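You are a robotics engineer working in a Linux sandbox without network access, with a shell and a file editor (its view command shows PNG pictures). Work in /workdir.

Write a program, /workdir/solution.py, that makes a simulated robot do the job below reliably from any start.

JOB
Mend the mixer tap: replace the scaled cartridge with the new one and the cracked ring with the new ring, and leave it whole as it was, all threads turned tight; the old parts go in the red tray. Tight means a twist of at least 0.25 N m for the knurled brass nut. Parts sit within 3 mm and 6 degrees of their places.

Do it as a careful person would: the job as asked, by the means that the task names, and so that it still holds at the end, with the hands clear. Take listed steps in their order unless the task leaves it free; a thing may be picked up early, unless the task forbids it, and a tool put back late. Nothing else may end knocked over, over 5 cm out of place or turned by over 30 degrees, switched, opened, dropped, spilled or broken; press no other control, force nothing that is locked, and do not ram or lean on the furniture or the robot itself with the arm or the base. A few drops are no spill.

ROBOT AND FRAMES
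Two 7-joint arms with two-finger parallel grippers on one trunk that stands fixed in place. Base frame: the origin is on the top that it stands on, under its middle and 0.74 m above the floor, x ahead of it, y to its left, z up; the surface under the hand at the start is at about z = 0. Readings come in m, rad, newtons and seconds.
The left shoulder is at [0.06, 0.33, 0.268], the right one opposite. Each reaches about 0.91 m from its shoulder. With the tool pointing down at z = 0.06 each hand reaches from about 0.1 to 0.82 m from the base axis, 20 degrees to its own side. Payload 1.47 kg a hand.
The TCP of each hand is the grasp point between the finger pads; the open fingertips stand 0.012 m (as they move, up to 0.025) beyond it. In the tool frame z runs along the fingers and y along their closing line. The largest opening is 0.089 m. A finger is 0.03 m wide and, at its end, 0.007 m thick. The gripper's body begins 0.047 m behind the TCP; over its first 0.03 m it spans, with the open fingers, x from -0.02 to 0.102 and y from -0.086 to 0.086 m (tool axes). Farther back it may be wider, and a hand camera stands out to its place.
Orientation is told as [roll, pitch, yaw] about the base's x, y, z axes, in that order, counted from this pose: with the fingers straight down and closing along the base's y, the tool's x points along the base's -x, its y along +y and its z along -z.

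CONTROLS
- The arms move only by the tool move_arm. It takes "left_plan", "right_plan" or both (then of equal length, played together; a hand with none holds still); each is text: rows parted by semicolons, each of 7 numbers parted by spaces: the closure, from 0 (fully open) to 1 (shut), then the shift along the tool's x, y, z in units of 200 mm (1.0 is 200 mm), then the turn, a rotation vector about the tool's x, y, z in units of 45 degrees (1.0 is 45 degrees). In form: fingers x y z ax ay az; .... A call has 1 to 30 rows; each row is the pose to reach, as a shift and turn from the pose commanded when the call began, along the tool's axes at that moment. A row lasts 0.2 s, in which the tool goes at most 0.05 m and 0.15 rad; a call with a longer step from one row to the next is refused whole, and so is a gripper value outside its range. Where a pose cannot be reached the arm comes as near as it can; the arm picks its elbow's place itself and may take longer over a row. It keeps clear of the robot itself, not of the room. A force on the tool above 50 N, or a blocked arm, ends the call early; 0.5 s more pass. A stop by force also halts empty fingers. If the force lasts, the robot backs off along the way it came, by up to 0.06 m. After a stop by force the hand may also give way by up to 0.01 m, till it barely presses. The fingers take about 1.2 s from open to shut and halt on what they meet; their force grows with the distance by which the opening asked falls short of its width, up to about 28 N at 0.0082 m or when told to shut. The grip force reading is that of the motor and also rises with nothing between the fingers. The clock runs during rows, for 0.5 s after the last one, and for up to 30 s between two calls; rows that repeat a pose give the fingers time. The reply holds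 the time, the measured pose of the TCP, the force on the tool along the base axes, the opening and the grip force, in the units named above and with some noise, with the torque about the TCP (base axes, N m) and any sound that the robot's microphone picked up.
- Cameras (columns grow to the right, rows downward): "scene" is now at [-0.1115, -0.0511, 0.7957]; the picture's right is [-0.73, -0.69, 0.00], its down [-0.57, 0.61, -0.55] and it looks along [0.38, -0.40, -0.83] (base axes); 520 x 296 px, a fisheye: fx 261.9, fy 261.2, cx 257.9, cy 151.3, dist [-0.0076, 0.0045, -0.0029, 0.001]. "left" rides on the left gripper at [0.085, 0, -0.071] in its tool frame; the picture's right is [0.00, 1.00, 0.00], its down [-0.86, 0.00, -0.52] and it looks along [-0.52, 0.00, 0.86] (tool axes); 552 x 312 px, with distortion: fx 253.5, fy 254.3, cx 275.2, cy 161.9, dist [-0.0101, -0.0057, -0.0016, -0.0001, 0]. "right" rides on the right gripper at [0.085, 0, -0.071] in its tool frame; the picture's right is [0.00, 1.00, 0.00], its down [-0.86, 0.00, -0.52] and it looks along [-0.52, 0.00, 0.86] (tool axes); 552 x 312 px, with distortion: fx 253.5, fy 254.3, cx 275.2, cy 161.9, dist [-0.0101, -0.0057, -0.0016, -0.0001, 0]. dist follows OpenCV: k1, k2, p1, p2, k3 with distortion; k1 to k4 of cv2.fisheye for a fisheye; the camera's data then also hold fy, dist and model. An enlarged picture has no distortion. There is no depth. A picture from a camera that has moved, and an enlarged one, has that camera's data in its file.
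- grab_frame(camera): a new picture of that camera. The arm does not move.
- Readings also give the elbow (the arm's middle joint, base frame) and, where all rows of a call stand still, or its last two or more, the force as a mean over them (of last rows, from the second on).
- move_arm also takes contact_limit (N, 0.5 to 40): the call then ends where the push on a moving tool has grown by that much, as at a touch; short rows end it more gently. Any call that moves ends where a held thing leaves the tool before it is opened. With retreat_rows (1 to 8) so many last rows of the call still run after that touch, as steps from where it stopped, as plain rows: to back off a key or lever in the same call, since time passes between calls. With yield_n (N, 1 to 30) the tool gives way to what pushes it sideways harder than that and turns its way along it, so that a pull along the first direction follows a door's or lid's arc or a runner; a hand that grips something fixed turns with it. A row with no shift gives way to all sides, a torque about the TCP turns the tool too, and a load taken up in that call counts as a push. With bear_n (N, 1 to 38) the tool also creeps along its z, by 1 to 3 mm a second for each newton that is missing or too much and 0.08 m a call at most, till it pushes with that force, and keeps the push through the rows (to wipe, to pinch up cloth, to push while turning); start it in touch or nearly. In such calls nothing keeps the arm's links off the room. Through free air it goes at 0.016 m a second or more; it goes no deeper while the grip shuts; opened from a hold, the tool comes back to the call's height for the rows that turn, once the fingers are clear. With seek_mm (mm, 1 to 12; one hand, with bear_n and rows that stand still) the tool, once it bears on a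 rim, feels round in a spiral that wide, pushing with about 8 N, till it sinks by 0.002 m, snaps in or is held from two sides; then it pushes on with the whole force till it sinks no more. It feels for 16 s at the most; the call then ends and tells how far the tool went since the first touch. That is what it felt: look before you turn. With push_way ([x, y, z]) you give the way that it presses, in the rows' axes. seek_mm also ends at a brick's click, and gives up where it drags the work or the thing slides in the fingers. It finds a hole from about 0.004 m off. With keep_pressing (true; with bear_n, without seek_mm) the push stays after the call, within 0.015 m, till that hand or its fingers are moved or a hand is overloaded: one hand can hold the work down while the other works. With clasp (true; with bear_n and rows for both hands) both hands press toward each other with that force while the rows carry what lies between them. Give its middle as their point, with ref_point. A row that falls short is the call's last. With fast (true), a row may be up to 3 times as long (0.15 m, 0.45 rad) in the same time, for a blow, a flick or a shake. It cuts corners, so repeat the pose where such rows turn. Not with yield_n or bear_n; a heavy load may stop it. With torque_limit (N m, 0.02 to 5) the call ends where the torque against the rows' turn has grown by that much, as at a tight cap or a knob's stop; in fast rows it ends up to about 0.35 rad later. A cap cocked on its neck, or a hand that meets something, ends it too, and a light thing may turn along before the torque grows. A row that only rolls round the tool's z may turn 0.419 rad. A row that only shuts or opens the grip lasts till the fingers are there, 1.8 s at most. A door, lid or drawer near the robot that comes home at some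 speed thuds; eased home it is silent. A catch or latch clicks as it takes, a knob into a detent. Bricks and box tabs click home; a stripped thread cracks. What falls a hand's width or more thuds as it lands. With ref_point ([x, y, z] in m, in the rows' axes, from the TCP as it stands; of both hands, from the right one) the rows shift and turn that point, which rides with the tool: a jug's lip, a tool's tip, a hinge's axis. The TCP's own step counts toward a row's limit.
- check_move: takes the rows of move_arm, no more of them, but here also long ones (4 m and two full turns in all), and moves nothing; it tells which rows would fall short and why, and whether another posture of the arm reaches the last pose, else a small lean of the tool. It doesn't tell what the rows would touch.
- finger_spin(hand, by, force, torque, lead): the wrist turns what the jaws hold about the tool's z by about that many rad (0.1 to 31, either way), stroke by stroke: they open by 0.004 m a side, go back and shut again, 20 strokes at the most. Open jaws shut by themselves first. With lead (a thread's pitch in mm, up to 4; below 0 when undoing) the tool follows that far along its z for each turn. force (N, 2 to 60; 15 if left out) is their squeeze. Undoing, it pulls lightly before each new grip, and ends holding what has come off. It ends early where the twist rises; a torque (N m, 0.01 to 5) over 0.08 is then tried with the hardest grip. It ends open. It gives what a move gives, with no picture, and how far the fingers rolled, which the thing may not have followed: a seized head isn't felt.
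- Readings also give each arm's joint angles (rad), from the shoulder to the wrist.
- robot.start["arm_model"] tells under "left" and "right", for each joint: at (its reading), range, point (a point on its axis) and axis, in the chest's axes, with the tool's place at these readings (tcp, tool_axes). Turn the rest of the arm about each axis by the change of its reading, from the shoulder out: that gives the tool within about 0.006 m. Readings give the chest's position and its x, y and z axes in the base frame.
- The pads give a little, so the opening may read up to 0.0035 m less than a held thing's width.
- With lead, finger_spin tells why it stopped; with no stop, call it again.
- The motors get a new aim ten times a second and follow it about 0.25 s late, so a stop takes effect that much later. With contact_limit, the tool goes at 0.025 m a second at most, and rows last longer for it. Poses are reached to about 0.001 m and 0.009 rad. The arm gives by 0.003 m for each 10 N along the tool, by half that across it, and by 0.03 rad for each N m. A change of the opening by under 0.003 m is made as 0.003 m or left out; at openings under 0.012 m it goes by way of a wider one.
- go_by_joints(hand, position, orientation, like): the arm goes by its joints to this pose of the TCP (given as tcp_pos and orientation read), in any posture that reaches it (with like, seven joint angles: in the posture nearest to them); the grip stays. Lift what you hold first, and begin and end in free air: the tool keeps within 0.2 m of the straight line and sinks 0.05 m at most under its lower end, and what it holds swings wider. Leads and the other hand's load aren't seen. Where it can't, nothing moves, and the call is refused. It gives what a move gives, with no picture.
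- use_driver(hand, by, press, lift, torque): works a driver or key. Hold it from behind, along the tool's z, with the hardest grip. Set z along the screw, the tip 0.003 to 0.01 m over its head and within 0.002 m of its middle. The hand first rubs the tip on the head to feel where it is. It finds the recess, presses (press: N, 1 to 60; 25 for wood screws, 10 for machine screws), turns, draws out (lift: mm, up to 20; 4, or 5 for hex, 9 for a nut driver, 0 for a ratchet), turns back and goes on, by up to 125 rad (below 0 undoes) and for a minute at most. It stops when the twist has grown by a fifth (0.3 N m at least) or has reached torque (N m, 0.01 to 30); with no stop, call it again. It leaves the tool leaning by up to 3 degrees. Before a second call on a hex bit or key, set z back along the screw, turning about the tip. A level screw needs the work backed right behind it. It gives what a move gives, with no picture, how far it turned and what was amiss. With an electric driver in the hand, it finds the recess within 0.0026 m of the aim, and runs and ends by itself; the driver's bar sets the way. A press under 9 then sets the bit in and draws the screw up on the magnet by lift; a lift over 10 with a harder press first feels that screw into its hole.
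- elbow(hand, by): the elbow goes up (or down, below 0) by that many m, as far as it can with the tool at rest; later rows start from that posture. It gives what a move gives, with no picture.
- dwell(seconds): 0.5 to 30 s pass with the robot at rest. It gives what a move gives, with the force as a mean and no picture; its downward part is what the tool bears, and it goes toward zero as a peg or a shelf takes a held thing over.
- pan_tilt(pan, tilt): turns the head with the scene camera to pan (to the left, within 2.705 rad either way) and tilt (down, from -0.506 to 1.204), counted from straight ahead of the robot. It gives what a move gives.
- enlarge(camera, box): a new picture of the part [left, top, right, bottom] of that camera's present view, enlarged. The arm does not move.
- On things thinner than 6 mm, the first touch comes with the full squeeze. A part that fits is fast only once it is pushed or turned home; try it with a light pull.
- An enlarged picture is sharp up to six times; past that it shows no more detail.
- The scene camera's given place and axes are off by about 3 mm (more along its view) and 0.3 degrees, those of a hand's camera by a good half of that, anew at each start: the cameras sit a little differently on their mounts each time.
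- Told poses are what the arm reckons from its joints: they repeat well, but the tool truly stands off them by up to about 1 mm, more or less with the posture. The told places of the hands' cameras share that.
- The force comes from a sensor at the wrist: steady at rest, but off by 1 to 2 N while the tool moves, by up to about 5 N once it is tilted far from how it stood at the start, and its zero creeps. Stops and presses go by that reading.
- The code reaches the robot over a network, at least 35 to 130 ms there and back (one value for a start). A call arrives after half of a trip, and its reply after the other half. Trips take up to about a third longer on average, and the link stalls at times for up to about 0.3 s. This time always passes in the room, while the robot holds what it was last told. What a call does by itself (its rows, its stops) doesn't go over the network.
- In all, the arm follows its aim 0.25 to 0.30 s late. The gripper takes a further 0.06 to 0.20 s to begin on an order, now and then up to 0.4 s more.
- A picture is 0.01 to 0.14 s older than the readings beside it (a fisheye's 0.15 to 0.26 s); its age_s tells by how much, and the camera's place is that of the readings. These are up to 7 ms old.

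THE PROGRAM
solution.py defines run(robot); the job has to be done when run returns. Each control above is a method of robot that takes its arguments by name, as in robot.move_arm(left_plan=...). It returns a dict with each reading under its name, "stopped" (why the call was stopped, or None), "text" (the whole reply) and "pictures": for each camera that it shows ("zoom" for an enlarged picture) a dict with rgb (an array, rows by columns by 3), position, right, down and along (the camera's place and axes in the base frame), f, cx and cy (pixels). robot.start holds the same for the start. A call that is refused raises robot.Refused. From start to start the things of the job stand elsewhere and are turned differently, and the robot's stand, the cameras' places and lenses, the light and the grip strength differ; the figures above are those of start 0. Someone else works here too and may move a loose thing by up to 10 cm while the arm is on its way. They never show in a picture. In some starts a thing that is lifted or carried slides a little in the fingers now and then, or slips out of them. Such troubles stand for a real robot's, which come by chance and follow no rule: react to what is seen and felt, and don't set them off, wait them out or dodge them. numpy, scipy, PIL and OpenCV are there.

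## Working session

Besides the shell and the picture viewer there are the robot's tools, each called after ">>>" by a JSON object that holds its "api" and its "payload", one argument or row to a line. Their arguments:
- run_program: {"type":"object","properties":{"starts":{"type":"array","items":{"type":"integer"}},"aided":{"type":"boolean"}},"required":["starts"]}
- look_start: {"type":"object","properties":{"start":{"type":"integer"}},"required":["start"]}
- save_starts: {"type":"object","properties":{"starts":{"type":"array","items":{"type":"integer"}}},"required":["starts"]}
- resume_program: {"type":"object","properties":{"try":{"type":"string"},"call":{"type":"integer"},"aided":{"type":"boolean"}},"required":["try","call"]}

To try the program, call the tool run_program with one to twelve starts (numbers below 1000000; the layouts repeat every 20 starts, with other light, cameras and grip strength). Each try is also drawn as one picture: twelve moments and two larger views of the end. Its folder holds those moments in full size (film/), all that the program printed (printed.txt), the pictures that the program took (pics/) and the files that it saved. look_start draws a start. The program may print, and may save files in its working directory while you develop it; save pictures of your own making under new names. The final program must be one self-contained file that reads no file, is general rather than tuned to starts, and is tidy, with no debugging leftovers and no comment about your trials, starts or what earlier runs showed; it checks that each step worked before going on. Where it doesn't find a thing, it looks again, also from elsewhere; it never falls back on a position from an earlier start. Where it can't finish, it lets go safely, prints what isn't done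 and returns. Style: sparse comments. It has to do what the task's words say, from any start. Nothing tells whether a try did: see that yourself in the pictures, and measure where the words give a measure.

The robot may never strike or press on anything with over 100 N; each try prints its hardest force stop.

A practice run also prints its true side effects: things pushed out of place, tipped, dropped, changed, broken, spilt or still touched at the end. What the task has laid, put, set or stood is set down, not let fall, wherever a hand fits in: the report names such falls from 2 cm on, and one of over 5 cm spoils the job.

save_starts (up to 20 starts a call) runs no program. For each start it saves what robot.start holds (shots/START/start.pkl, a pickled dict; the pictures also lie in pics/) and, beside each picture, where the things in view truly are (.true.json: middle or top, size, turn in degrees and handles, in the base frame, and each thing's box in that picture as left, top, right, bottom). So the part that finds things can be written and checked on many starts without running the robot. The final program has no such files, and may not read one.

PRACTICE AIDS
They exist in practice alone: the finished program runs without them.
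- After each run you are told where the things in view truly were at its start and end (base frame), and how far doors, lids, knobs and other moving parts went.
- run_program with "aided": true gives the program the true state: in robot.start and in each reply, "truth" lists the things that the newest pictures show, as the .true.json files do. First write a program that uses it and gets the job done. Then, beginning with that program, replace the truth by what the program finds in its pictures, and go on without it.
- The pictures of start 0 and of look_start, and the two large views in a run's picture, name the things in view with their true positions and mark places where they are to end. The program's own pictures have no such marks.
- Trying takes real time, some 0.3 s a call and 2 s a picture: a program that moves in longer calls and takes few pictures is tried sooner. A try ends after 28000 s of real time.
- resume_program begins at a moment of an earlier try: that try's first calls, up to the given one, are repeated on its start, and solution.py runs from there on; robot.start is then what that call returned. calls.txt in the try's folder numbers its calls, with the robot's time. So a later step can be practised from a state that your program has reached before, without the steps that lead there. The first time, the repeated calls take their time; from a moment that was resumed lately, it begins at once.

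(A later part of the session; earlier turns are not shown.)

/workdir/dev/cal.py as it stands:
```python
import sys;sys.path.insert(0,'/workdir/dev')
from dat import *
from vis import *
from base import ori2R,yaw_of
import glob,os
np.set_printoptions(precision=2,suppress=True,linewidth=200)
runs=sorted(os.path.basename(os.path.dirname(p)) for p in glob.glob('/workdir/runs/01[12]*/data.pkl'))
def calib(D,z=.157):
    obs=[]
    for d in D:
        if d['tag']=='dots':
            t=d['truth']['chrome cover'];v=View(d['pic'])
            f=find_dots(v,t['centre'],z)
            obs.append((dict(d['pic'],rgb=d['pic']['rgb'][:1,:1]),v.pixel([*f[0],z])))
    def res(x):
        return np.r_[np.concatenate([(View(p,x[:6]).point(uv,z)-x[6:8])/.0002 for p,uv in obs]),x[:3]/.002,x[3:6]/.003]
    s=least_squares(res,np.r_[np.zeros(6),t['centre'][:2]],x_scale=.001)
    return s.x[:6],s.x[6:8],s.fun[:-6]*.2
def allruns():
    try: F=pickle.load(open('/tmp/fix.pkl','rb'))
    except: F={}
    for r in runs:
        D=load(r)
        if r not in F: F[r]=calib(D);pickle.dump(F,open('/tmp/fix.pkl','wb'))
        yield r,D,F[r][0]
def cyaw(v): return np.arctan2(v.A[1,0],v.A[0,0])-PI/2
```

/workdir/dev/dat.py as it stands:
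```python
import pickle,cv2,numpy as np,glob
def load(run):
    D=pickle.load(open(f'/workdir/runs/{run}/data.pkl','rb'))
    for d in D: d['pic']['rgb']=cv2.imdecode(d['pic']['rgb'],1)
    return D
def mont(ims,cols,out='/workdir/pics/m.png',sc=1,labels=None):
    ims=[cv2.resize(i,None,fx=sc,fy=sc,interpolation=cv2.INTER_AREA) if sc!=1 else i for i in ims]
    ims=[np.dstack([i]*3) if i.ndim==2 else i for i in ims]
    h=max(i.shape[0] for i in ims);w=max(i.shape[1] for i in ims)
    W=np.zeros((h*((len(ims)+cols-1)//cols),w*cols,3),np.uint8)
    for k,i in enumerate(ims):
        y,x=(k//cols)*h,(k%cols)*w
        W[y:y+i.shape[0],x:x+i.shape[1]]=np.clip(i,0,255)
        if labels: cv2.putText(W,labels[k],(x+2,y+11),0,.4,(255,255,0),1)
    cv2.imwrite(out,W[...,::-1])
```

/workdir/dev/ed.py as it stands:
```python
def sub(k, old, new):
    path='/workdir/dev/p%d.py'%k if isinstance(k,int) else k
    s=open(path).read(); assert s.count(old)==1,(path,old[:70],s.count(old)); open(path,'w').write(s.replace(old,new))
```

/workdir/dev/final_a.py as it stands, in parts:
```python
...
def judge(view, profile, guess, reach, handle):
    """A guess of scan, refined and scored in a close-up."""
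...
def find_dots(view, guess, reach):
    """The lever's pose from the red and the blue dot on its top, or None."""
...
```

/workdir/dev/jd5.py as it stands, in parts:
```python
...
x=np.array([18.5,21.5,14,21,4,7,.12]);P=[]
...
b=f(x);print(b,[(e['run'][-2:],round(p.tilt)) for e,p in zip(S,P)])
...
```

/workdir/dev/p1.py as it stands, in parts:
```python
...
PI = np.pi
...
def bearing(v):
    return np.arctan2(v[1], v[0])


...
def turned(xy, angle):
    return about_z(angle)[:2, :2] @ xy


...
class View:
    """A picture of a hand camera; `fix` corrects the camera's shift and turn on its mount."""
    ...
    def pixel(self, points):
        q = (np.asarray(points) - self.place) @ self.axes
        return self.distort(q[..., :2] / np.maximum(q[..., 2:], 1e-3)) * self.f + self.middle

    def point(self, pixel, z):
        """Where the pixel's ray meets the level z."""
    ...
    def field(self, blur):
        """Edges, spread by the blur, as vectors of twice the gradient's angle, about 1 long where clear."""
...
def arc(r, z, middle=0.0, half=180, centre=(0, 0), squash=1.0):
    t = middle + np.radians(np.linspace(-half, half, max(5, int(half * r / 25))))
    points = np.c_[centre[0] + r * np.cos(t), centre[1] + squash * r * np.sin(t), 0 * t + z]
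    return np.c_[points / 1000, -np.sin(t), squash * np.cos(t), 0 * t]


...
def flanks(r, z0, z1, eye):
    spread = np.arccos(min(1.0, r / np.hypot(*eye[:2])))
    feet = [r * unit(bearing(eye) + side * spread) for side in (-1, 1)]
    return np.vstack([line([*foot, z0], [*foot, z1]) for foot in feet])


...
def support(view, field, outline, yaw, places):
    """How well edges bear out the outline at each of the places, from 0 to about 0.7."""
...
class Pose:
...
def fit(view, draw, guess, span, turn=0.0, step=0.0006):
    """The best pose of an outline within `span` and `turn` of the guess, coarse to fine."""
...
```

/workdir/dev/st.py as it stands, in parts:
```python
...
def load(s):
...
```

View /workdir/pics/m.png

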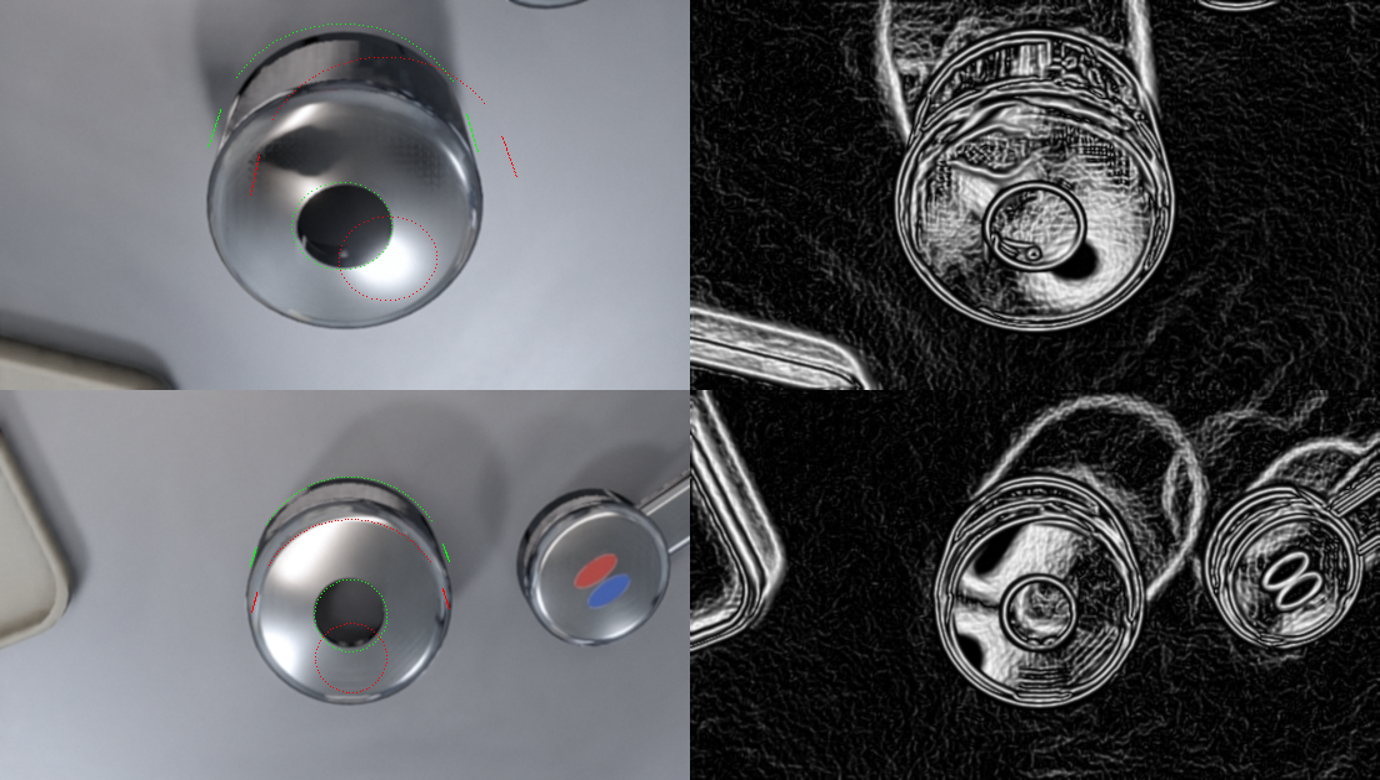

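```bash
cd /workdir; cat dev/cal2.py | head -40; sed -n 1,200p dev/spy.py | head -120
```

```text
import sys;sys.path.insert(0,'/workdir/dev')
from cal import allruns,load,mont,ori2R,runs
exec(open('/workdir/dev/p1.py').read()+open('/workdir/dev/p2.py').read())
np.set_printoptions(precision=2,suppress=True,linewidth=220)
def draw(v,f,q):
    M=f(1000*(v.place-q.place)@about_z(q.yaw));im=v.picture['rgb'].copy()
    for u in v.pixel(M[:,:3]@about_z(q.yaw).T+q.place): cv2.circle(im,(int(round(u[0])),int(round(u[1]))),1,(0,255,0),-1)
    return im


import pickle, time, traceback, sys
class Spy:
    def __init__(s, robot):
        s._r=robot;s.start=robot.start;s.Refused=robot.Refused;s.T={};s.data=[];s.n=0;s.last=robot.start;s.job=None
        s.f=open('log.txt','w');s.note(robot.start,'start',{})
    def log(s,*a): print(*a,file=s.f,flush=True)
    def where(s):
        f=sys._getframe();o=[]
        while f:
            if isinstance(f.f_locals.get('self'),Job) and f.f_code.co_name not in('work','persist'):
                p=f.f_locals.get('part');o.append(f.f_code.co_name+(':'+p.name.replace(' ','_') if isinstance(p,Part) and not any(':' in x for x in o) else ''))
            f=f.f_back
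        return '/'.join(o[::-1])
    def note(s,r,call,kw):
        w=s.where()
        if 't' in r and call!='start':
            s.last=r
            h=kw.get('hand') or ('left' if 'left_plan' in kw else 'right')
            ex=[l[:150] for l in r['text'].split('\n') if not l.startswith(('left_','right_','t:','chest','head')) and 'joints allow' not in l]
            o={k:v for k,v in kw.items() if not k.endswith('plan') and k!='hand'}
            s.log(s.n,r['t'],w,h[0],call if call!='move_arm' else '',o or '',r[h+'_tcp_pos'],r[h+'_orientation'],'F',r[h+'_contact_force'],'M',r[h+'_moment'],'g',r[h+'_finger_gap'],round(r[h+'_finger_force']),*ex)
        for t in r.get('truth',[]):
            n=t['name']
            if n in s.T and 'centre' in t and n!='red towel':
                if np.linalg.norm(np.array(t['centre'])-s.T[n]['centre'])>.0015 or abs(t['yaw']-s.T[n]['yaw'])>1 or t['tilt']!=s.T[n]['tilt']: s.log('      TRUTH',n,t['centre'],t['yaw'],t['tilt'],t['foot_top_z'])
                else: continue
            s.T[n]=t
        for k,p in r.get('pictures',{}).items():
            q=dict(p);q['rgb']=cv2.imencode('.png',p['rgb'])[1]
            if call!='start': s.log(s.n,'pic',len(s.data),w,k)
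            s.data.append(dict(tag=w,cam=k,pic=q,n=s.n,truth={**s.T,**{t['name']:t for t in r.get('truth',[])}},fix=s.job.arm.fix if s.job and s.job.arm else np.zeros(6),hand=kw.get('camera'),read={a:b for a,b in s.last.items() if a not in('pictures','truth','text','arm_model')}))
    def __getattr__(s,name):
        def f(**kw):
            r=getattr(s._r,name)(**kw);s.n+=1;s.note(r,name,kw);return r
        return f
def fmt(p): return 'None' if not isinstance(p,Pose) else '(%.1f %.1f %.1f y%.1f s%.2f%s)'%(*(p.place*1e3),np.degrees(wrap(p.yaw)),p.score,' t%d'%np.degrees(p.tilt) if p.tilt else '')
def run(robot):
    S=Spy(robot);t0=time.time();job=S.job=Job(S);g=globals()
    def logged(name):
        f=g[name]
        def h(view,*a,**k):
            r=f(view,*a,**k)
            guess=[x for x in a if isinstance(x,Pose)][0]
            if name=='judge':
                for d in S.data[-2:]:
                    if d['pic']['position'] is view.picture['position']: d['judge']=(a[0],r.place,r.yaw,r.tilt,r.score,a[3])
            if getattr(a[0],'__name__','')!='outline': S.log('      ',name,getattr(a[0],'__name__',''),fmt(guess),'->',fmt(r))
            for d in S.data[-3:]:
                if d['pic']['position'] is view.picture['position'] and r and name!='judge' and hasattr(a[0],'__name__') and a[0].__name__!='outline': d.setdefault('fits',[]).append((getattr(a[0],'__name__','lever_outline'),r.place,r.yaw,r.score))
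            return r
        g[name]=h
    logged('fit');logged('find_dots');logged('judge')
    def ini(self,*a):
        Exception.__init__(self,*a);S.log('      RAISE',type(self).__name__,*a,S.where());getattr(Trouble,'quiet',0) or print(S.n,type(self).__name__,*a)
    Trouble.__init__=ini
    if 'tweak' in g: tweak(job,S)
    try: job.work();print('finished')
    except Trouble: job.give_up();print('gave up')
    except Exception: print(traceback.format_exc()[-360:]);S.log(traceback.format_exc())
    finally:
        pickle.dump(S.data,open('data.pkl','wb'));print('real',int(time.time()-t0),'sim',S.last['t'],'calls',S.n)
        for a in job.arms: S.log('fix',a.hand,np.round(a.fix*1e3,1))
```

```bash
cd /workdir; sed -n 1,30p dev/cal.py; cat > dev/zoff.py <<'EOF'
import sys;sys.path.insert(0,'/workdir/dev')
from cal2 import *
import glob,os
for r in sorted(glob.glob('/workdir/runs/03[78]_*')):
    r=os.path.basename(r)
    D=load(r); out=[]
    for d in D:
        if 'set_down/measure' in d['tag'] and d.get('fits') and d['fits'][0][0] in('cover_outline','nut_outline') and len(out)<2:
            n,p,y,s=d['fits'][0]
            a=[fit(View(d['pic'],fx),globals()[n],Pose(p),(0.006,0.006,0.01),step=0.001) for fx in (d['fix'],np.zeros(6))]
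            out.append('%s s%.2f z %.1f (%.2f) raw %.1f'%(n[:3],s,a[0].place[2]*1e3,a[0].score,a[1].place[2]*1e3)); fx=d['fix']
    print(r,np.round(fx*1e3,1),*out,sep=' | ')
EOF
python3 dev/zoff.py
```

```text
import sys;sys.path.insert(0,'/workdir/dev')
from dat import *
from vis import *
from base import ori2R,yaw_of
import glob,os
np.set_printoptions(precision=2,suppress=True,linewidth=200)
runs=sorted(os.path.basename(os.path.dirname(p)) for p in glob.glob('/workdir/runs/01[12]*/data.pkl'))
def calib(D,z=.157):
    obs=[]
    for d in D:
        if d['tag']=='dots':
            t=d['truth']['chrome cover'];v=View(d['pic'])
            f=find_dots(v,t['centre'],z)
            obs.append((dict(d['pic'],rgb=d['pic']['rgb'][:1,:1]),v.pixel([*f[0],z])))
    def res(x):
        return np.r_[np.concatenate([(View(p,x[:6]).point(uv,z)-x[6:8])/.0002 for p,uv in obs]),x[:3]/.002,x[3:6]/.003]
    s=least_squares(res,np.r_[np.zeros(6),t['centre'][:2]],x_scale=.001)
    return s.x[:6],s.x[6:8],s.fun[:-6]*.2
def allruns():
    try: F=pickle.load(open('/tmp/fix.pkl','rb'))
    except: F={}
    for r in runs:
        D=load(r)
        if r not in F: F[r]=calib(D);pickle.dump(F,open('/tmp/fix.pkl','wb'))
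        yield r,D,F[r][0]
def cyaw(v): return np.arctan2(v.A[1,0],v.A[0,0])-PI/2
037_start46 | [-4.   0.1 -1.5  0.8 -1.1  0.3] | cov s0.39 z -1.8 (0.49) raw -3.0 | nut s0.50 z 0.9 (0.52) raw -0.4
037_start47 | [-0.1 -0.6  0.5  0.3 -0.1 -0. ] | cov s0.53 z -0.8 (0.55) raw -0.1
037_start48 | [ 0.   2.1 -1.5 -0.1 -0.2 -0.1] | cov s0.37 z -2.4 (0.53) raw -4.6 | nut s0.51 z 0.7 (0.53) raw -1.7
037_start49 | [-0.5  2.8 -1.2 -0.2  0.2  0.2] | cov s0.46 z -1.3 (0.51) raw -3.6 | nut s0.48 z 1.7 (0.57) raw -0.8
037_start50 | [-1.6  0.1 -0.8  0.4 -1.3 -0.4] | cov s0.38 z -2.5 (0.57) raw -3.2 | nut s0.50 z 1.0 (0.52) raw 0.2
037_start51 | [-0.6  0.3 -1.2  0.6 -1.2 -0.6] | cov s0.40 z -1.8 (0.52) raw -3.0 | nut s0.44 z 1.7 (0.53) raw 0.6
037_start52 | [ 0.6  0.9 -0.9  0.2 -0.1 -0.2] | cov s0.34 z -2.4 (0.51) raw -3.6 | nut s0.48 z 0.6 (0.49) raw -0.7
037_start53 | [ 1.9  1.1 -0.1  0.   0.8  0. ] | cov s0.30 z -3.2 (0.50) raw -3.8 | nut s0.49 z -1.0 (0.50) raw -1.6
037_start54 | [-1.2 -0.7 -0.3  0.4  0.6  0.6] | cov s0.35 z -2.1 (0.48) raw -1.9 | nut s0.54 z 0.3 (0.54) raw 0.6
037_start55 | [-0.5  2.2 -0.6 -0.4 -0.6 -0.3] | cov s0.37 z -2.7 (0.57) raw -4.3 | nut s0.49 z -0.0 (0.49) raw -1.6
037_start56 | [-2.  -0.7 -0.6  0.6  2.   1.6] | cov s0.32 z -2.4 (0.49) raw -2.6 | nut s0.51 z -0.5 (0.51) raw -0.5
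037_start57 | [ 0.3  0.4 -0.2 -0.  -0.9 -0.5] | cov s0.32 z -2.8 (0.57) raw -3.2 | nut s0.56 z 0.2 (0.56) raw -0.1
038_start47 | [-0.1 -0.6  1.3 -0.2  0.  -0. ] | cov s0.49 z -1.4 (0.55) raw -0.0 | nut s0.50 z 1.5 (0.53) raw 2.9
038_start58 | [ 1.6  0.5 -0.9  0.2  1.7  0.7] | cov s0.42 z -2.1 (0.57) raw -3.2 | nut s0.54 z 1.2 (0.58) raw 0.1
038_start59 | [ 0.9  0.1  1.  -0.5 -0.4 -0.4] | cov s0.53 z -0.5 (0.54) raw 0.4 | nut s0.43 z 2.4 (0.51) raw 3.2
038_start60 | [ 0.7 -0.5 -2.7  1.6  1.   0.4] | cov s0.30 z -3.4 (0.56) raw -5.5 | nut s0.50 z -1.5 (0.53) raw -3.6
038_start61 | [-0.6  2.8 -0.  -0.9  0.   0.1] | cov s0.24 z -3.9 (0.52) raw -5.4 | nut s0.50 z -0.8 (0.54) raw -2.3
038_start62 | [ 0.8  1.7 -0.  -0.5 -0.7 -0.6] | cov s0.40 z -1.8 (0.51) raw -2.7 | nut s0.48 z 1.6 (0.56) raw 0.5
038_start63 | [-1.8 -0.5  0.1  0.1  0.3  0.6] | cov s0.33 z -3.2 (0.58) raw -2.9 | nut s0.53 z -0.6 (0.54) raw -0.2
038_start64 | [-1.3 -1.1  0.5  0.1 -0.1  0.3] | cov s0.37 z -2.1 (0.53) raw -1.2 | nut s0.52 z 0.6 (0.54) raw 1.8
038_start65 | [ 0.5  1.7  1.4 -1.4  1.7  0.9] | cov s0.42 z -1.6 (0.50) raw -1.3 | nut s0.45 z 1.4 (0.52) raw 1.5
038_start66 | [-1.5  0.4 -0.6  0.3 -0.4  0.1] | cov s0.48 z -0.6 (0.50) raw -1.4 | nut s0.51 z 1.1 (0.54) raw 0.5
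038_start67 | [-2.5 -0.9  0.2  0.2  0.3  0.8] | cov s0.50 z -1.2 (0.55) raw -0.6 | nut s0.49 z 1.8 (0.56) raw 2.4
038_start68 | [-0.   2.6 -2.2  0.4  1.2  0.7] | cov s0.32 z -2.8 (0.53) raw -5.8 | nut s0.56 z 0.1 (0.56) raw -3.1
```

```bash
cd /workdir; cat > dev/cov.py <<'EOF'
import sys;sys.path.insert(0,'/workdir/dev')
from cal2 import *
import glob,os,pickle
S=[]
for r in sorted(glob.glob('/workdir/runs/03[78]_*')):
    r=os.path.basename(r)
    D=load(r); dz={}
    for d in D:
        if 'set_down/measure' in d['tag'] and d.get('fits') and d['fits'][0][0]=='nut_outline' and d['hand'] not in dz:
            n,p,y,s=d['fits'][0]
            dz[d['hand']]=fit(View(d['pic'],d['fix']),nut_outline,Pose(p),(0.006,0.006,0.01),step=0.001).place[2]
    for d in D:
        if d.get('fits') and d['fits'][0][0]=='cover_outline' and d['hand'] in dz:
            t=d['truth']['chrome cover']
            S.append(dict(r=r,tag=d['tag'],pic=d['pic'],fix=d['fix'],dz=dz[d['hand']],fit=d['fits'][0],truth=t))
pickle.dump(S,open('/tmp/cov.pkl','wb'))
import collections
print(collections.Counter(s['tag'] for s in S)); print(S[0]['truth'])
EOF
python3 dev/cov.py
```

```text
Counter({'fit_on/offer/check_grip:cover': 35, 'put_aside/pick/sight_tap/measure:cover': 23, 'put_aside/pick/reach_round:cover': 23, 'put_aside/park/set_down/check_grip:cover': 23, 'put_aside/park/set_down/measure:cover': 23, 'fit_on/pick/measure:cover': 22, 'fit_on/pick/reach_round:cover': 22, 'fit_on/offer/sight_tap/measure:cover': 22})
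{'name': 'chrome cover', 'centre': [0.259, -0.123, 0.113], 'size': [0.054, 0.054, 0.036], 'yaw': -94.0, 'tilt': 0, 'foot_top_z': [0.095, 0.131]}
```

```bash
cd /workdir; cat > dev/cov2.py <<'EOF'
import sys;sys.path.insert(0,'/workdir/dev')
from cal2 import *
import pickle
from scipy.optimize import minimize
S=pickle.load(open('/tmp/cov.pkl','rb'))
S=[s for s in S if 'check_grip' not in s['tag']]
for s in S:
    s['v']=View(s['pic'],s['fix']); s['F']=s['v'].field(0.8)
    p=s['fit'][1]+[0,0,s['dz']]
    s['p']=fit(s['v'],lambda e:arc(8.85,36),Pose(p),(0.002,0.002,0)).place
def sc(s,f):
    return support(s['v'],s['F'],f(1000*(s['v'].place-s['p'])),0,s['p'][None])[0]
for tag in sorted({s['tag'] for s in S}):
    T=[s for s in S if s['tag']==tag]; print(tag,len(T),'eye',np.mean([[np.hypot(*(s['v'].place-s['p'])[:2]),(s['v'].place-s['p'])[2]] for s in T],0))
    for name,vals,f in (('hole',np.arange(8.4,9.3,.1),lambda r:lambda e:arc(r,36)),
        ('base',np.arange(25.6,28,.2),lambda r:lambda e:arc(r,0,bearing(e),55)),
        ('flank',np.arange(25.6,28,.2),lambda r:lambda e:flanks(r,2,22,e)),
        ('far26.4',np.arange(26,35,.75),lambda z:lambda e:arc(26.4,z,bearing(e)+PI,100)),
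        ('far25.4',np.arange(26,35,.75),lambda z:lambda e:arc(25.4,z,bearing(e)+PI,100))):
        m=np.array([np.mean([sc(s,f(x)) for s in T]) for x in vals]); print('  ',name,'best %.2f'%vals[m.argmax()],m)
EOF
python3 dev/cov2.py
```

```text
fit_on/offer/sight_tap/measure:cover 22 eye [0.07 0.17]
   hole best 8.90 [0.09 0.13 0.18 0.24 0.28 0.29 0.28 0.24 0.18 0.12]
   base best 27.00 [0.15 0.14 0.13 0.12 0.14 0.19 0.23 0.24 0.22 0.19 0.16 0.15]
   flank best 26.40 [0.29 0.26 0.25 0.34 0.45 0.44 0.3  0.16 0.1  0.07 0.07 0.07]
   far26.4 best 30.50 [ 0.19  0.24  0.28  0.29  0.31  0.34  0.41  0.38  0.15  0.02 -0.01 -0.02]
   far25.4 best 32.75 [0.12 0.14 0.16 0.21 0.27 0.28 0.29 0.33 0.35 0.39 0.27 0.14]
fit_on/pick/measure:cover 22 eye [0.08 0.19]
   hole best 8.80 [0.23 0.34 0.44 0.53 0.58 0.58 0.53 0.43 0.32 0.22]
   base best 26.40 [0.07 0.14 0.3  0.48 0.56 0.47 0.29 0.14 0.06 0.04 0.04 0.06]
   flank best 26.40 [0.27 0.25 0.3  0.43 0.51 0.45 0.29 0.14 0.05 0.01 0.   0.  ]
   far26.4 best 31.25 [0.17 0.21 0.28 0.33 0.36 0.39 0.43 0.45 0.23 0.06 0.02 0.01]
   far25.4 best 32.75 [0.13 0.14 0.16 0.2  0.27 0.33 0.37 0.38 0.34 0.44 0.33 0.17]
fit_on/pick/reach_round:cover 22 eye [0.08 0.1 ]
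   hole best 8.80 [0.27 0.38 0.49 0.57 0.61 0.58 0.51 0.4  0.29 0.2 ]
   base best 26.40 [0.06 0.12 0.22 0.33 0.37 0.33 0.24 0.15 0.09 0.05 0.03 0.02]
   flank best 26.20 [ 0.26  0.3   0.36  0.42  0.41  0.31  0.18  0.08  0.03  0.01 -0.    0.  ]
   far26.4 best 32.00 [0.04 0.05 0.05 0.06 0.1  0.15 0.18 0.23 0.24 0.07 0.01 0.01]
   far25.4 best 32.75 [0.03 0.03 0.03 0.04 0.03 0.03 0.04 0.1  0.24 0.37 0.12 0.03]
put_aside/park/set_down/measure:cover 23 eye [0.08 0.19]
   hole best 8.80 [0.21 0.31 0.42 0.53 0.59 0.59 0.53 0.42 0.3  0.2 ]
   base best 26.40 [0.08 0.14 0.29 0.48 0.56 0.45 0.26 0.11 0.04 0.03 0.04 0.05]
   flank best 26.40 [0.28 0.27 0.31 0.43 0.51 0.43 0.26 0.12 0.04 0.02 0.01 0.02]
   far26.4 best 31.25 [0.19 0.21 0.26 0.32 0.35 0.4  0.43 0.45 0.22 0.05 0.02 0.01]
   far25.4 best 32.75 [0.14 0.16 0.17 0.2  0.25 0.31 0.34 0.39 0.35 0.44 0.33 0.17]
put_aside/pick/reach_round:cover 23 eye [0.08 0.1 ]
   hole best 8.90 [0.13 0.19 0.27 0.35 0.4  0.4  0.36 0.28 0.19 0.12]
   base best 27.40 [0.02 0.04 0.07 0.09 0.1  0.12 0.15 0.18 0.22 0.23 0.23 0.21]
   flank best 26.40 [0.13 0.17 0.26 0.4  0.47 0.39 0.24 0.11 0.05 0.02 0.01 0.01]
   far26.4 best 31.25 [0.02 0.03 0.05 0.07 0.11 0.15 0.15 0.18 0.17 0.03 0.   0.  ]
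   far25.4 best 32.75 [0.   0.01 0.02 0.03 0.04 0.04 0.04 0.08 0.18 0.29 0.08 0.02]
put_aside/pick/sight_tap/measure:cover 23 eye [0.09 0.16]
   hole best 8.90 [0.15 0.23 0.31 0.38 0.43 0.43 0.39 0.32 0.24 0.16]
   base best 27.20 [0.14 0.14 0.14 0.14 0.14 0.15 0.19 0.22 0.22 0.19 0.16 0.14]
   flank best 26.40 [ 0.21  0.21  0.26  0.38  0.49  0.45  0.29  0.13  0.04  0.01 -0.01 -0.01]
   far26.4 best 31.25 [ 0.13  0.14  0.17  0.21  0.26  0.3   0.35  0.38  0.17  0.03  0.   -0.  ]
   far25.4 best 32.75 [0.1  0.1  0.11 0.12 0.15 0.21 0.27 0.28 0.34 0.38 0.19 0.09]
```

```bash
cd /workdir; cat > dev/cov3.py <<'EOF'
import sys;sys.path.insert(0,'/workdir/dev')
from cal2 import *
import pickle
S=pickle.load(open('/tmp/cov.pkl','rb'))
def new(eye):
    near=bearing(eye)
    return np.vstack([arc(8.85,36),arc(8.85,36),arc(25.4,32.75,near+PI,100),arc(26.4,0,near,55),flanks(26.4,2,22,eye)])
for s in S:
    s['v']=View(s['pic'],s['fix'])
    for k,f in (('old',cover_outline),('new',new)):
        s[k]=fit(s['v'],f,Pose(s['fit'][1]),(0.008,0.008,0))
        s[k+'z']=fit(s['v'],f,s[k],(0.004,0.004,0.006)).place[2]-s[k].place[2]
        s[k+'bad']=sum(np.linalg.norm(fit(s['v'],f,Pose(s['fit'][1]+[0,0,dz]),(0.012,0.012,0)).xy-s[k].xy)>0.005 for dz in (-0.002,0.002))
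for tag in sorted({s['tag'] for s in S}):
    T=[s for s in S if s['tag']==tag]; print(tag,len(T))
    for k in('old','new'):
        e=np.array([turned(s[k].xy-s['truth']['centre'][:2],-bearing(s['v'].place-s[k].place)) for s in T])*1e3
        e=e[np.linalg.norm(e,axis=1)<6]
        print('  ',k,'score %.2f min %.2f'%(np.mean([s[k].score for s in T]),np.min([s[k].score for s in T])),'err',e.mean(0),e.std(0),len(e),'z %.1f+-%.1f'%(1e3*np.mean([s[k+'z'] for s in T]),1e3*np.std([s[k+'z'] for s in T])),'bad',sum(s[k+'bad'] for s in T))
EOF
python3 dev/cov3.py
```

```text
fit_on/offer/check_grip:cover 35
   old score 0.32 min 0.20 err [-0.94  0.11] [0.64 0.46] 35 z -0.6+-0.9 bad 6
   new score 0.31 min 0.18 err [-0.74  0.02] [0.76 0.46] 35 z 0.6+-0.9 bad 1
fit_on/offer/sight_tap/measure:cover 22
   old score 0.25 min 0.19 err [-0.64 -0.17] [0.56 0.68] 21 z -1.3+-2.0 bad 14
   new score 0.28 min 0.22 err [-0.4  -0.01] [0.54 0.79] 22 z 0.9+-1.1 bad 0
fit_on/pick/measure:cover 22
   old score 0.39 min 0.24 err [-0.71  0.08] [0.45 0.37] 22 z -2.2+-0.9 bad 5
   new score 0.46 min 0.37 err [-0.4   0.06] [0.43 0.39] 22 z 0.8+-0.9 bad 0
fit_on/pick/reach_round:cover 22
   old score 0.37 min 0.21 err [-1.01  0.05] [0.53 0.52] 22 z -0.6+-0.9 bad 2
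   new score 0.37 min 0.23 err [-0.88  0.01] [0.6  0.47] 22 z 0.6+-0.8 bad 0
put_aside/park/set_down/check_grip:cover 23
   old score 0.35 min 0.18 err [-0.59  0.05] [1.19 0.4 ] 23 z -0.7+-1.0 bad 5
   new score 0.35 min 0.21 err [-0.46  0.06] [1.21 0.41] 23 z 0.4+-0.9 bad 0
put_aside/park/set_down/measure:cover 23
   old score 0.38 min 0.23 err [-0.72 -0.01] [0.45 0.46] 23 z -2.2+-0.9 bad 7
   new score 0.46 min 0.35 err [-0.41 -0.04] [0.44 0.46] 23 z 0.9+-0.8 bad 0
put_aside/pick/reach_round:cover 23
   old score 0.27 min 0.20 err [-1.18  0.13] [0.44 0.45] 23 z -0.6+-0.8 bad 2
   new score 0.26 min 0.15 err [-1.06  0.13] [0.56 0.5 ] 23 z 0.7+-0.8 bad 0
put_aside/pick/sight_tap/measure:cover 23
   old score 0.30 min 0.23 err [-0.84  0.1 ] [0.53 0.51] 22 z -1.6+-0.8 bad 6
   new score 0.33 min 0.26 err [-0.69  0.1 ] [0.52 0.52] 23 z 0.6+-1.0 bad 0
```

```bash
cd /workdir; python3 - <<'EOF'
import sys; sys.path.insert(0,'dev')
from ed import sub
sub(1,'''    return np.vstack([arc(9, 36), arc(9, 36), arc(27, 0, bearing(eye), 55), flanks(27, 2, 22, eye)])''','''    near = bearing(eye)
    return np.vstack([arc(8.85, 36), arc(8.85, 36), arc(25.4, 32.75, near + PI, 90),
                      arc(26.4, 0, near, 55), flanks(26.4, 2, 22, eye)])''')
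EOF
cat > dev/dl.py <<'EOF'
import sys;sys.path.insert(0,'/workdir/dev')
from cal2 import *
import glob,os,pickle,collections
R=collections.defaultdict(list)
for r in sorted(glob.glob('/workdir/runs/03[78]_*')):
    r=os.path.basename(r); D=load(r)
    C=[d for d in D if d['tag'].endswith('calibrate')][:5]; h=C[0]['hand']
    t=np.array(C[0]['truth']['chrome cover']['centre'][:2]); sights=[]
    for d in C:
        v=View(d['pic']); p=find_dots(v,Pose(np.r_[t,0.133]),0.022)
        if p: sights.append((d['pic'],v.pixel([*p.xy,0.157])))
    for level,sg in ((0.157,.002),(0.156,.002),(0.156,.003)):
        def misfit(x):
            return np.r_[np.ravel([View(p,x[:6]).point(u,level)-x[6:] for p,u in sights])/0.0002,x[:3]/sg,x[3:6]/0.003]
        fx=least_squares(misfit,np.r_[np.zeros(6),t],x_scale=0.001).x[:6]
        seen=set()
        for d in D:
            if d.get('fits') and d['hand']==h and 'check_grip' not in d['tag'] and d['tag'] not in seen and ('measure' in d['tag'] or 'reach_round' in d['tag']):
                n,p,y,s=d['fits'][0]
                if n=='lever_outline': continue
                seen.add(d['tag']); v=View(d['pic'],fx)
                a=fit(v,globals()[n],Pose(p,y),(0.002,0.002,0)); b=fit(v,globals()[n],a,(0.003,0.003,0.004))
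                R[(n,d['tag'].split(':')[0],level,sg)].append((a.score,1e3*(b.place[2]-p[2])))
for k in sorted(R):
    a=np.array(R[k])
    if len(a)>6: print(k[0][:6],k[1][-28:],k[2:],len(a),'s %.2f min %.2f z %.1f+-%.1f'%(a[:,0].mean(),a[:,0].min(),a[:,1].mean(),a[:,1].std()))
EOF
python3 dev/dl.py
```

```text
cartri discard/set_down/measure (0.156, 0.002) 15 s 0.32 min 0.26 z -0.3+-0.7
cartri discard/set_down/measure (0.156, 0.003) 15 s 0.32 min 0.26 z -0.3+-0.7
cartri discard/set_down/measure (0.157, 0.002) 15 s 0.32 min 0.27 z 0.5+-0.6
cartri fit_on/pick/measure (0.156, 0.002) 23 s 0.30 min 0.26 z -0.9+-0.8
cartri fit_on/pick/measure (0.156, 0.003) 23 s 0.30 min 0.26 z -0.9+-0.8
cartri fit_on/pick/measure (0.157, 0.002) 23 s 0.30 min 0.27 z -0.1+-0.9
cartri fit_on/pick/reach_round (0.156, 0.002) 23 s 0.30 min 0.25 z -1.1+-0.9
cartri fit_on/pick/reach_round (0.156, 0.003) 23 s 0.30 min 0.25 z -1.1+-0.8
cartri fit_on/pick/reach_round (0.157, 0.002) 23 s 0.31 min 0.27 z -0.3+-0.8
collar fit_on/offer (0.156, 0.002) 22 s 0.45 min 0.31 z -0.1+-0.8
collar fit_on/offer (0.156, 0.003) 22 s 0.45 min 0.31 z -0.1+-0.8
collar fit_on/offer (0.157, 0.002) 22 s 0.44 min 0.29 z 0.7+-0.8
cover_ t_on/offer/sight_tap/measure (0.156, 0.002) 22 s 0.29 min 0.23 z 0.2+-1.1
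cover_ t_on/offer/sight_tap/measure (0.156, 0.003) 22 s 0.29 min 0.23 z 0.1+-1.1
cover_ t_on/offer/sight_tap/measure (0.157, 0.002) 22 s 0.28 min 0.21 z 0.9+-1.1
cover_ fit_on/pick/measure (0.156, 0.002) 22 s 0.47 min 0.38 z 0.0+-0.9
cover_ fit_on/pick/measure (0.156, 0.003) 22 s 0.48 min 0.36 z 0.0+-0.8
cover_ fit_on/pick/measure (0.157, 0.002) 22 s 0.46 min 0.37 z 0.8+-0.9
cover_ fit_on/pick/reach_round (0.156, 0.002) 22 s 0.37 min 0.22 z -0.3+-0.8
cover_ fit_on/pick/reach_round (0.156, 0.003) 22 s 0.37 min 0.21 z -0.3+-0.8
cover_ fit_on/pick/reach_round (0.157, 0.002) 22 s 0.38 min 0.23 z 0.5+-0.8
cover_ _aside/park/set_down/measure (0.156, 0.002) 24 s 0.48 min 0.37 z 0.1+-0.9
cover_ _aside/park/set_down/measure (0.156, 0.003) 24 s 0.48 min 0.34 z 0.1+-0.8
cover_ _aside/park/set_down/measure (0.157, 0.002) 24 s 0.46 min 0.35 z 0.9+-0.9
cover_ put_aside/pick/reach_round (0.156, 0.002) 24 s 0.27 min 0.17 z -0.0+-0.8
cover_ put_aside/pick/reach_round (0.156, 0.003) 24 s 0.27 min 0.16 z -0.1+-0.7
cover_ put_aside/pick/reach_round (0.157, 0.002) 24 s 0.25 min 0.15 z 0.7+-0.8
cover_ aside/pick/sight_tap/measure (0.156, 0.002) 24 s 0.34 min 0.26 z -0.2+-1.0
cover_ aside/pick/sight_tap/measure (0.156, 0.003) 24 s 0.34 min 0.26 z -0.2+-0.9
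cover_ aside/pick/sight_tap/measure (0.157, 0.002) 24 s 0.33 min 0.26 z 0.6+-1.0
nut_ou t_on/offer/sight_tap/measure (0.156, 0.002) 22 s 0.43 min 0.31 z -0.4+-0.8
nut_ou t_on/offer/sight_tap/measure (0.156, 0.003) 22 s 0.43 min 0.29 z -0.4+-0.7
nut_ou t_on/offer/sight_tap/measure (0.157, 0.002) 22 s 0.44 min 0.36 z 0.4+-0.8
nut_ou fit_on/pick/measure (0.156, 0.002) 22 s 0.51 min 0.41 z -0.4+-1.2
nut_ou fit_on/pick/measure (0.156, 0.003) 22 s 0.51 min 0.38 z -0.4+-1.2
nut_ou fit_on/pick/measure (0.157, 0.002) 22 s 0.51 min 0.43 z 0.6+-0.9
nut_ou fit_on/pick/reach_round (0.156, 0.002) 22 s 0.42 min 0.26 z -0.2+-0.9
nut_ou fit_on/pick/reach_round (0.156, 0.003) 22 s 0.42 min 0.24 z -0.2+-0.8
nut_ou fit_on/pick/reach_round (0.157, 0.002) 22 s 0.43 min 0.26 z 0.6+-0.9
nut_ou on/<genexpr>/tighten/measure (0.156, 0.002) 22 s 0.33 min 0.20 z -0.3+-0.8
nut_ou on/<genexpr>/tighten/measure (0.156, 0.003) 22 s 0.33 min 0.18 z -0.3+-0.7
nut_ou on/<genexpr>/tighten/measure (0.157, 0.002) 22 s 0.34 min 0.26 z 0.5+-0.8
nut_ou _aside/park/set_down/measure (0.156, 0.002) 23 s 0.51 min 0.41 z -0.2+-1.0
nut_ou _aside/park/set_down/measure (0.156, 0.003) 23 s 0.51 min 0.38 z -0.2+-0.9
nut_ou _aside/park/set_down/measure (0.157, 0.002) 23 s 0.50 min 0.43 z 0.6+-1.0
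nut_ou put_aside/pick/reach_round (0.156, 0.002) 24 s 0.32 min 0.19 z -0.3+-1.0
nut_ou put_aside/pick/reach_round (0.156, 0.003) 24 s 0.32 min 0.19 z -0.3+-1.0
nut_ou put_aside/pick/reach_round (0.157, 0.002) 24 s 0.33 min 0.22 z 0.5+-1.0
nut_ou aside/pick/sight_tap/measure (0.156, 0.002) 24 s 0.42 min 0.30 z -0.2+-1.1
nut_ou aside/pick/sight_tap/measure (0.156, 0.003) 24 s 0.42 min 0.28 z -0.2+-1.1
nut_ou aside/pick/sight_tap/measure (0.157, 0.002) 24 s 0.42 min 0.36 z 0.4+-1.2
ring_o discard/pick/reach_round (0.156, 0.002) 15 s 0.22 min 0.16 z -1.4+-0.8
ring_o discard/pick/reach_round (0.156, 0.003) 15 s 0.22 min 0.16 z -1.4+-0.8
ring_o discard/pick/reach_round (0.157, 0.002) 15 s 0.24 min 0.18 z -0.6+-0.8
ring_o scard/pick/sight_tap/measure (0.156, 0.002) 15 s 0.30 min 0.24 z -1.3+-0.9
ring_o scard/pick/sight_tap/measure (0.156, 0.003) 15 s 0.30 min 0.24 z -1.3+-0.9
ring_o scard/pick/sight_tap/measure (0.157, 0.002) 15 s 0.32 min 0.26 z -0.5+-0.9
ring_o discard/set_down/measure (0.156, 0.002) 15 s 0.44 min 0.35 z -1.5+-0.8
ring_o discard/set_down/measure (0.156, 0.003) 15 s 0.44 min 0.33 z -1.6+-0.8
ring_o discard/set_down/measure (0.157, 0.002) 15 s 0.46 min 0.39 z -0.8+-0.8
ring_o t_on/offer/sight_tap/measure (0.156, 0.002) 22 s 0.38 min 0.28 z -1.3+-0.8
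ring_o t_on/offer/sight_tap/measure (0.156, 0.003) 22 s 0.38 min 0.28 z -1.3+-0.8
ring_o t_on/offer/sight_tap/measure (0.157, 0.002) 22 s 0.41 min 0.31 z -0.5+-0.8
ring_o fit_on/pick/measure (0.156, 0.002) 22 s 0.43 min 0.31 z -1.7+-0.9
ring_o fit_on/pick/measure (0.156, 0.003) 22 s 0.43 min 0.31 z -1.7+-0.8
ring_o fit_on/pick/measure (0.157, 0.002) 22 s 0.45 min 0.35 z -0.9+-0.9
ring_o fit_on/pick/reach_round (0.156, 0.002) 22 s 0.29 min 0.02 z -1.6+-1.0
ring_o fit_on/pick/reach_round (0.156, 0.003) 22 s 0.29 min 0.02 z -1.6+-1.0
ring_o fit_on/pick/reach_round (0.157, 0.002) 22 s 0.32 min 0.02 z -0.8+-1.0
stem_o discard/pick/reach_round (0.156, 0.002) 15 s 0.25 min 0.18 z -1.4+-0.9
stem_o discard/pick/reach_round (0.156, 0.003) 15 s 0.25 min 0.17 z -1.4+-0.8
stem_o discard/pick/reach_round (0.157, 0.002) 15 s 0.26 min 0.19 z -0.7+-0.8
stem_o scard/pick/sight_tap/measure (0.156, 0.002) 15 s 0.24 min 0.21 z -0.9+-0.7
stem_o scard/pick/sight_tap/measure (0.156, 0.003) 15 s 0.24 min 0.21 z -0.9+-0.7
stem_o scard/pick/sight_tap/measure (0.157, 0.002) 15 s 0.24 min 0.21 z -0.1+-0.7
stem_o t_on/offer/sight_tap/measure (0.156, 0.002) 22 s 0.27 min 0.24 z 0.3+-1.1
stem_o t_on/offer/sight_tap/measure (0.156, 0.003) 22 s 0.27 min 0.24 z 0.2+-1.1
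stem_o t_on/offer/sight_tap/measure (0.157, 0.002) 22 s 0.27 min 0.24 z 0.9+-1.2
```

```bash
cd /workdir; python3 - <<'EOF'
import sys; sys.path.insert(0,'dev')
from ed import sub
sub(1,'''arc(8.85, 36), arc(8.85, 36), arc(25.4, 32.75, near + PI, 90),
                      arc(26.4, 0, near, 55), flanks(26.4, 2, 22, eye)])''','''arc(8.9, 36), arc(8.9, 36), arc(25.5, 32.9, near + PI, 90),
                      arc(26.5, 0, near, 55), flanks(26.5, 2, 22, eye)])''')
EOF
sed -i "s/^def new(eye):/def old(eye):\n    return np.vstack([arc(9, 36), arc(9, 36), arc(27, 0, bearing(eye), 55), flanks(27, 2, 22, eye)])\ndef new(eye):/; s/(('old',cover_outline),('new',new))/(('new',cover_outline),)/; s/for k in('old','new'):/for k in('new',):/" dev/cov3.py; python3 dev/cov3.py | paste - - | cut -c1-150
cat > dev/cov4.py <<'EOF'
import sys;sys.path.insert(0,'/workdir/dev')
from cal2 import *
import glob,os,pickle,collections
S=[]
for r in sorted(glob.glob('/workdir/runs/0[34]*/data.pkl')):
    r=os.path.basename(os.path.dirname(r))
    if int(r[:3])<34: continue
    for d in load(r):
        j=d.get('judge')
        if j and j[0][0][0]==24 and 'chrome cover' in d['truth']:
            t=d['truth']['chrome cover']
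            ok=np.linalg.norm(j[1][:2]-t['centre'][:2])<0.004 and abs(np.degrees(j[3])-t['tilt'])<8
            S.append(dict(r=r,pic=d['pic'],fix=d['fix'],j=j,ok=ok,near=np.linalg.norm(j[1][:2]-t['centre'][:2])<0.04))
pickle.dump(S,open('/tmp/covj.pkl','wb'))
print(collections.Counter((s['ok'],s['near'],round(s['j'][3],2)) for s in S))
EOF
python3 dev/cov4.py
```

```text
fit_on/offer/check_grip:cover 35	   new score 0.32 min 0.20 err [-0.75  0.1 ] [0.76 0.46] 35 z 0.2+-0.9 bad 1
fit_on/offer/sight_tap/measure:cover 22	   new score 0.29 min 0.22 err [-0.38 -0.04] [0.57 0.8 ] 22 z -0.0+-1.3 bad 0
fit_on/pick/measure:cover 22	   new score 0.47 min 0.39 err [-0.44  0.05] [0.44 0.38] 22 z 0.1+-0.9 bad 0
fit_on/pick/reach_round:cover 22	   new score 0.38 min 0.25 err [-0.86  0.04] [0.58 0.47] 22 z 0.2+-0.8 bad 1
put_aside/park/set_down/check_grip:cover 23	   new score 0.35 min 0.19 err [-0.45  0.04] [1.23 0.4 ] 23 z 0.0+-0.9 bad 1
put_aside/park/set_down/measure:cover 23	   new score 0.48 min 0.37 err [-0.46 -0.04] [0.44 0.44] 23 z 0.2+-0.9 bad 0
put_aside/pick/reach_round:cover 23	   new score 0.26 min 0.17 err [-1.07  0.1 ] [0.46 0.5 ] 23 z 0.3+-0.8 bad 1
put_aside/pick/sight_tap/measure:cover 23	   new score 0.33 min 0.26 err [-0.65  0.08] [0.5  0.53] 23 z -0.3+-1.1 bad 0
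Counter({(np.False_, np.False_, 0): 214, (np.False_, np.False_, 3.14): 212, (np.False_, np.False_, 1.57): 151, (np.False_, np.False_, 0.4): 148, (np.False_, np.False_, 2.74): 144, (np.False_, np.True_, 3.14): 102, (np.False_, np.True_, 0): 93, (np.True_, np.True_, 0): 45, (np.True_, np.True_, 1.57): 41, (np.False_, np.True_, 1.57): 40, (np.True_, np.True_, 3.14): 37, (np.False_, np.True_, 2.74): 5, (np.False_, np.True_, 0.4): 4})
```

```bash
cd /workdir; cat > dev/cov5.py <<'EOF'
import sys;sys.path.insert(0,'/workdir/dev')
from cal2 import *
import pickle
S=pickle.load(open('/tmp/covj.pkl','rb'))
S=[s for s in S if s['ok'] or s['j'][4]>0.17]
for s in S: s['v']=View(s['pic'],s['fix'])
for prof in (((24,0),(26.8,0),(26.4,32.5),(9,36)),((24,0),(26.5,0),(26.4,31.2),(8.9,36)),((24,0),(26.5,0),(26.5,31.8),(8.9,36)),((23.6,0),(26.5,0),(26.4,31.2),(8.9,36)),((24.4,0),(26.5,0),(26.4,31.2),(8.9,36))):
    print(prof)
    for s in S:
        j=s['j']; s['s']=judge(s['v'],prof,Pose(j[1],j[2],0,j[3]),0.002,False).score
    for t in (0,1.57,3.14):
        a=[s['s'] for s in S if s['ok'] and round(s['j'][3],2)==t]
        b=[s['s'] for s in S if not s['ok'] and s['near'] and round(s['j'][3],2)==t]
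        c=[s['s'] for s in S if not s['near'] and round(s['j'][3],2)==t] or [0]
        print('  ',t,'true',np.percentile(a,[0,10,50]),'near',np.percentile(b,[50,90,100]),'far',len(c),np.percentile(c,[50,100]))
EOF
python3 dev/cov5.py
```

```text
((24, 0), (26.8, 0), (26.4, 32.5), (9, 36))
   0 true [0.14 0.23 0.37] near [0.31 0.41 0.45] far 3 [0.19 0.25]
   1.57 true [0.06 0.22 0.32] near [0.24 0.34 0.44] far 8 [0.19 0.22]
   3.14 true [0.22 0.39 0.44] near [0.27 0.32 0.36] far 2 [0.19 0.2 ]
((24, 0), (26.5, 0), (26.4, 31.2), (8.9, 36))
   0 true [0.24 0.51 0.57] near [0.33 0.37 0.38] far 3 [0.2 0.2]
   1.57 true [0.03 0.25 0.36] near [0.2  0.32 0.44] far 8 [0.19 0.22]
   3.14 true [0.28 0.42 0.49] near [0.28 0.32 0.37] far 2 [0.2 0.2]
((24, 0), (26.5, 0), (26.5, 31.8), (8.9, 36))
   0 true [0.21 0.41 0.5 ] near [0.31 0.36 0.4 ] far 3 [0.19 0.2 ]
   1.57 true [0.04 0.26 0.36] near [0.24 0.31 0.46] far 8 [0.18 0.22]
   3.14 true [0.28 0.42 0.46] near [0.28 0.33 0.38] far 2 [0.2 0.2]
((23.6, 0), (26.5, 0), (26.4, 31.2), (8.9, 36))
   0 true [0.24 0.51 0.57] near [0.33 0.37 0.38] far 3 [0.2 0.2]
   1.57 true [0.02 0.25 0.36] near [0.21 0.32 0.44] far 8 [0.17 0.22]
   3.14 true [0.29 0.4  0.47] near [0.28 0.31 0.36] far 2 [0.19 0.2 ]
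((24.4, 0), (26.5, 0), (26.4, 31.2), (8.9, 36))
   0 true [0.24 0.51 0.57] near [0.33 0.37 0.38] far 3 [0.2 0.2]
   1.57 true [0.03 0.25 0.36] near [0.2  0.32 0.44] far 8 [0.19 0.22]
   3.14 true [0.33 0.47 0.49] near [0.29 0.34 0.4 ] far 2 [0.21 0.22]
```

```bash
cd /workdir; cat dev/bore2.py | head -30; cat > dev/prof.py <<'EOF'
import sys;sys.path.insert(0,'/workdir/dev')
from cal2 import *
import glob,os,pickle,collections
exec(open('/workdir/dev/p3.py').read()+open('/workdir/dev/p4.py').read())
N={5.5:['chrome lever'],24:['chrome cover'],20:['knurled brass nut','brass nut','nut'],11:['new ring','cracked ring'],0:['new cartridge','scaled cartridge']}
try: S=pickle.load(open('/tmp/allj.pkl','rb'))
except:
  S=[]
  for r in sorted(glob.glob('/workdir/runs/0[34]*/data.pkl')):
    r=os.path.basename(os.path.dirname(r))
    if int(r[:3])<34: continue
    for d in load(r):
        j=d.get('judge')
        if j and j[0][0][0] in N:
            k=j[0][0][0]
            T=[d['truth'][n] for n in N[k] if n in d['truth']]
            dist=min([np.linalg.norm(j[1][:2]-t['centre'][:2]) for t in T]+[9])
            ok=any(np.linalg.norm(j[1][:2]-t['centre'][:2])<0.005 and abs(abs(np.degrees(j[3]))-t['tilt'])<10 for t in T)
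            if ok or j[4]>0.17: S.append(dict(k=k,r=r,pic=dict(d['pic'],rgb=cv2.imencode('.png',d['pic']['rgb'])[1]),fix=d['fix'],j=j,ok=ok,near=dist<0.04,known=bool(T)))
  pickle.dump(S,open('/tmp/allj.pkl','wb'))
if __name__=='__main__': print(sorted(collections.Counter((s['k'],bool(s['ok']),round(s['j'][3],2)) for s in S).items()))
EOF
python3 dev/prof.py
```

```text
import pickle
exec(''.join(open('/workdir/dev/p%d.py'%k).read() for k in (1,2,3,4)).replace("[0] > 0.65 * pose.score","[0] / pose.score"))
S=pickle.load(open('/tmp/bore.pkl','rb'));lab='01101111x000000111110010000';rows={}
for (r,n,name,q,fix,t),l in zip(S,lab):
    if l=='x': continue
    v=View(q,fix);part=globals()[name]();pr=part.profile
    yaw=bearing(np.array(t['centre'][:2])-v.place[:2]);ty=np.radians(t['yaw'])+PI/2;yaw=ty+whole(yaw-ty,2)
    rows.setdefault((l,name),[]).append(round(float(shows_bore(v,pr,Pose(np.r_[t['centre'][:2],0],yaw,tilt=LYING))),2))
print(rows)
[((0, False, 0), 14), ((0, False, 1.57), 63), ((0, True, 0), 124), ((0, True, 1.57), 73), ((5.5, False, -1.57), 53), ((5.5, False, 1.57), 40), ((5.5, False, 3.14), 78), ((11, False, 0), 45), ((11, False, 0.4), 13), ((11, True, 0), 126), ((20, False, 0), 45), ((20, False, 0.4), 15), ((20, False, 1.57), 12), ((20, False, 2.74), 10), ((20, False, 3.14), 47), ((20, True, 0), 22), ((20, True, 1.57), 34), ((20, True, 2.74), 2), ((20, True, 3.14), 20), ((24, False, 0), 48), ((24, False, 0.4), 14), ((24, False, 1.57), 16), ((24, False, 2.74), 8), ((24, False, 3.14), 56), ((24, True, 0), 45), ((24, True, 1.57), 43), ((24, True, 3.14), 37)]
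```

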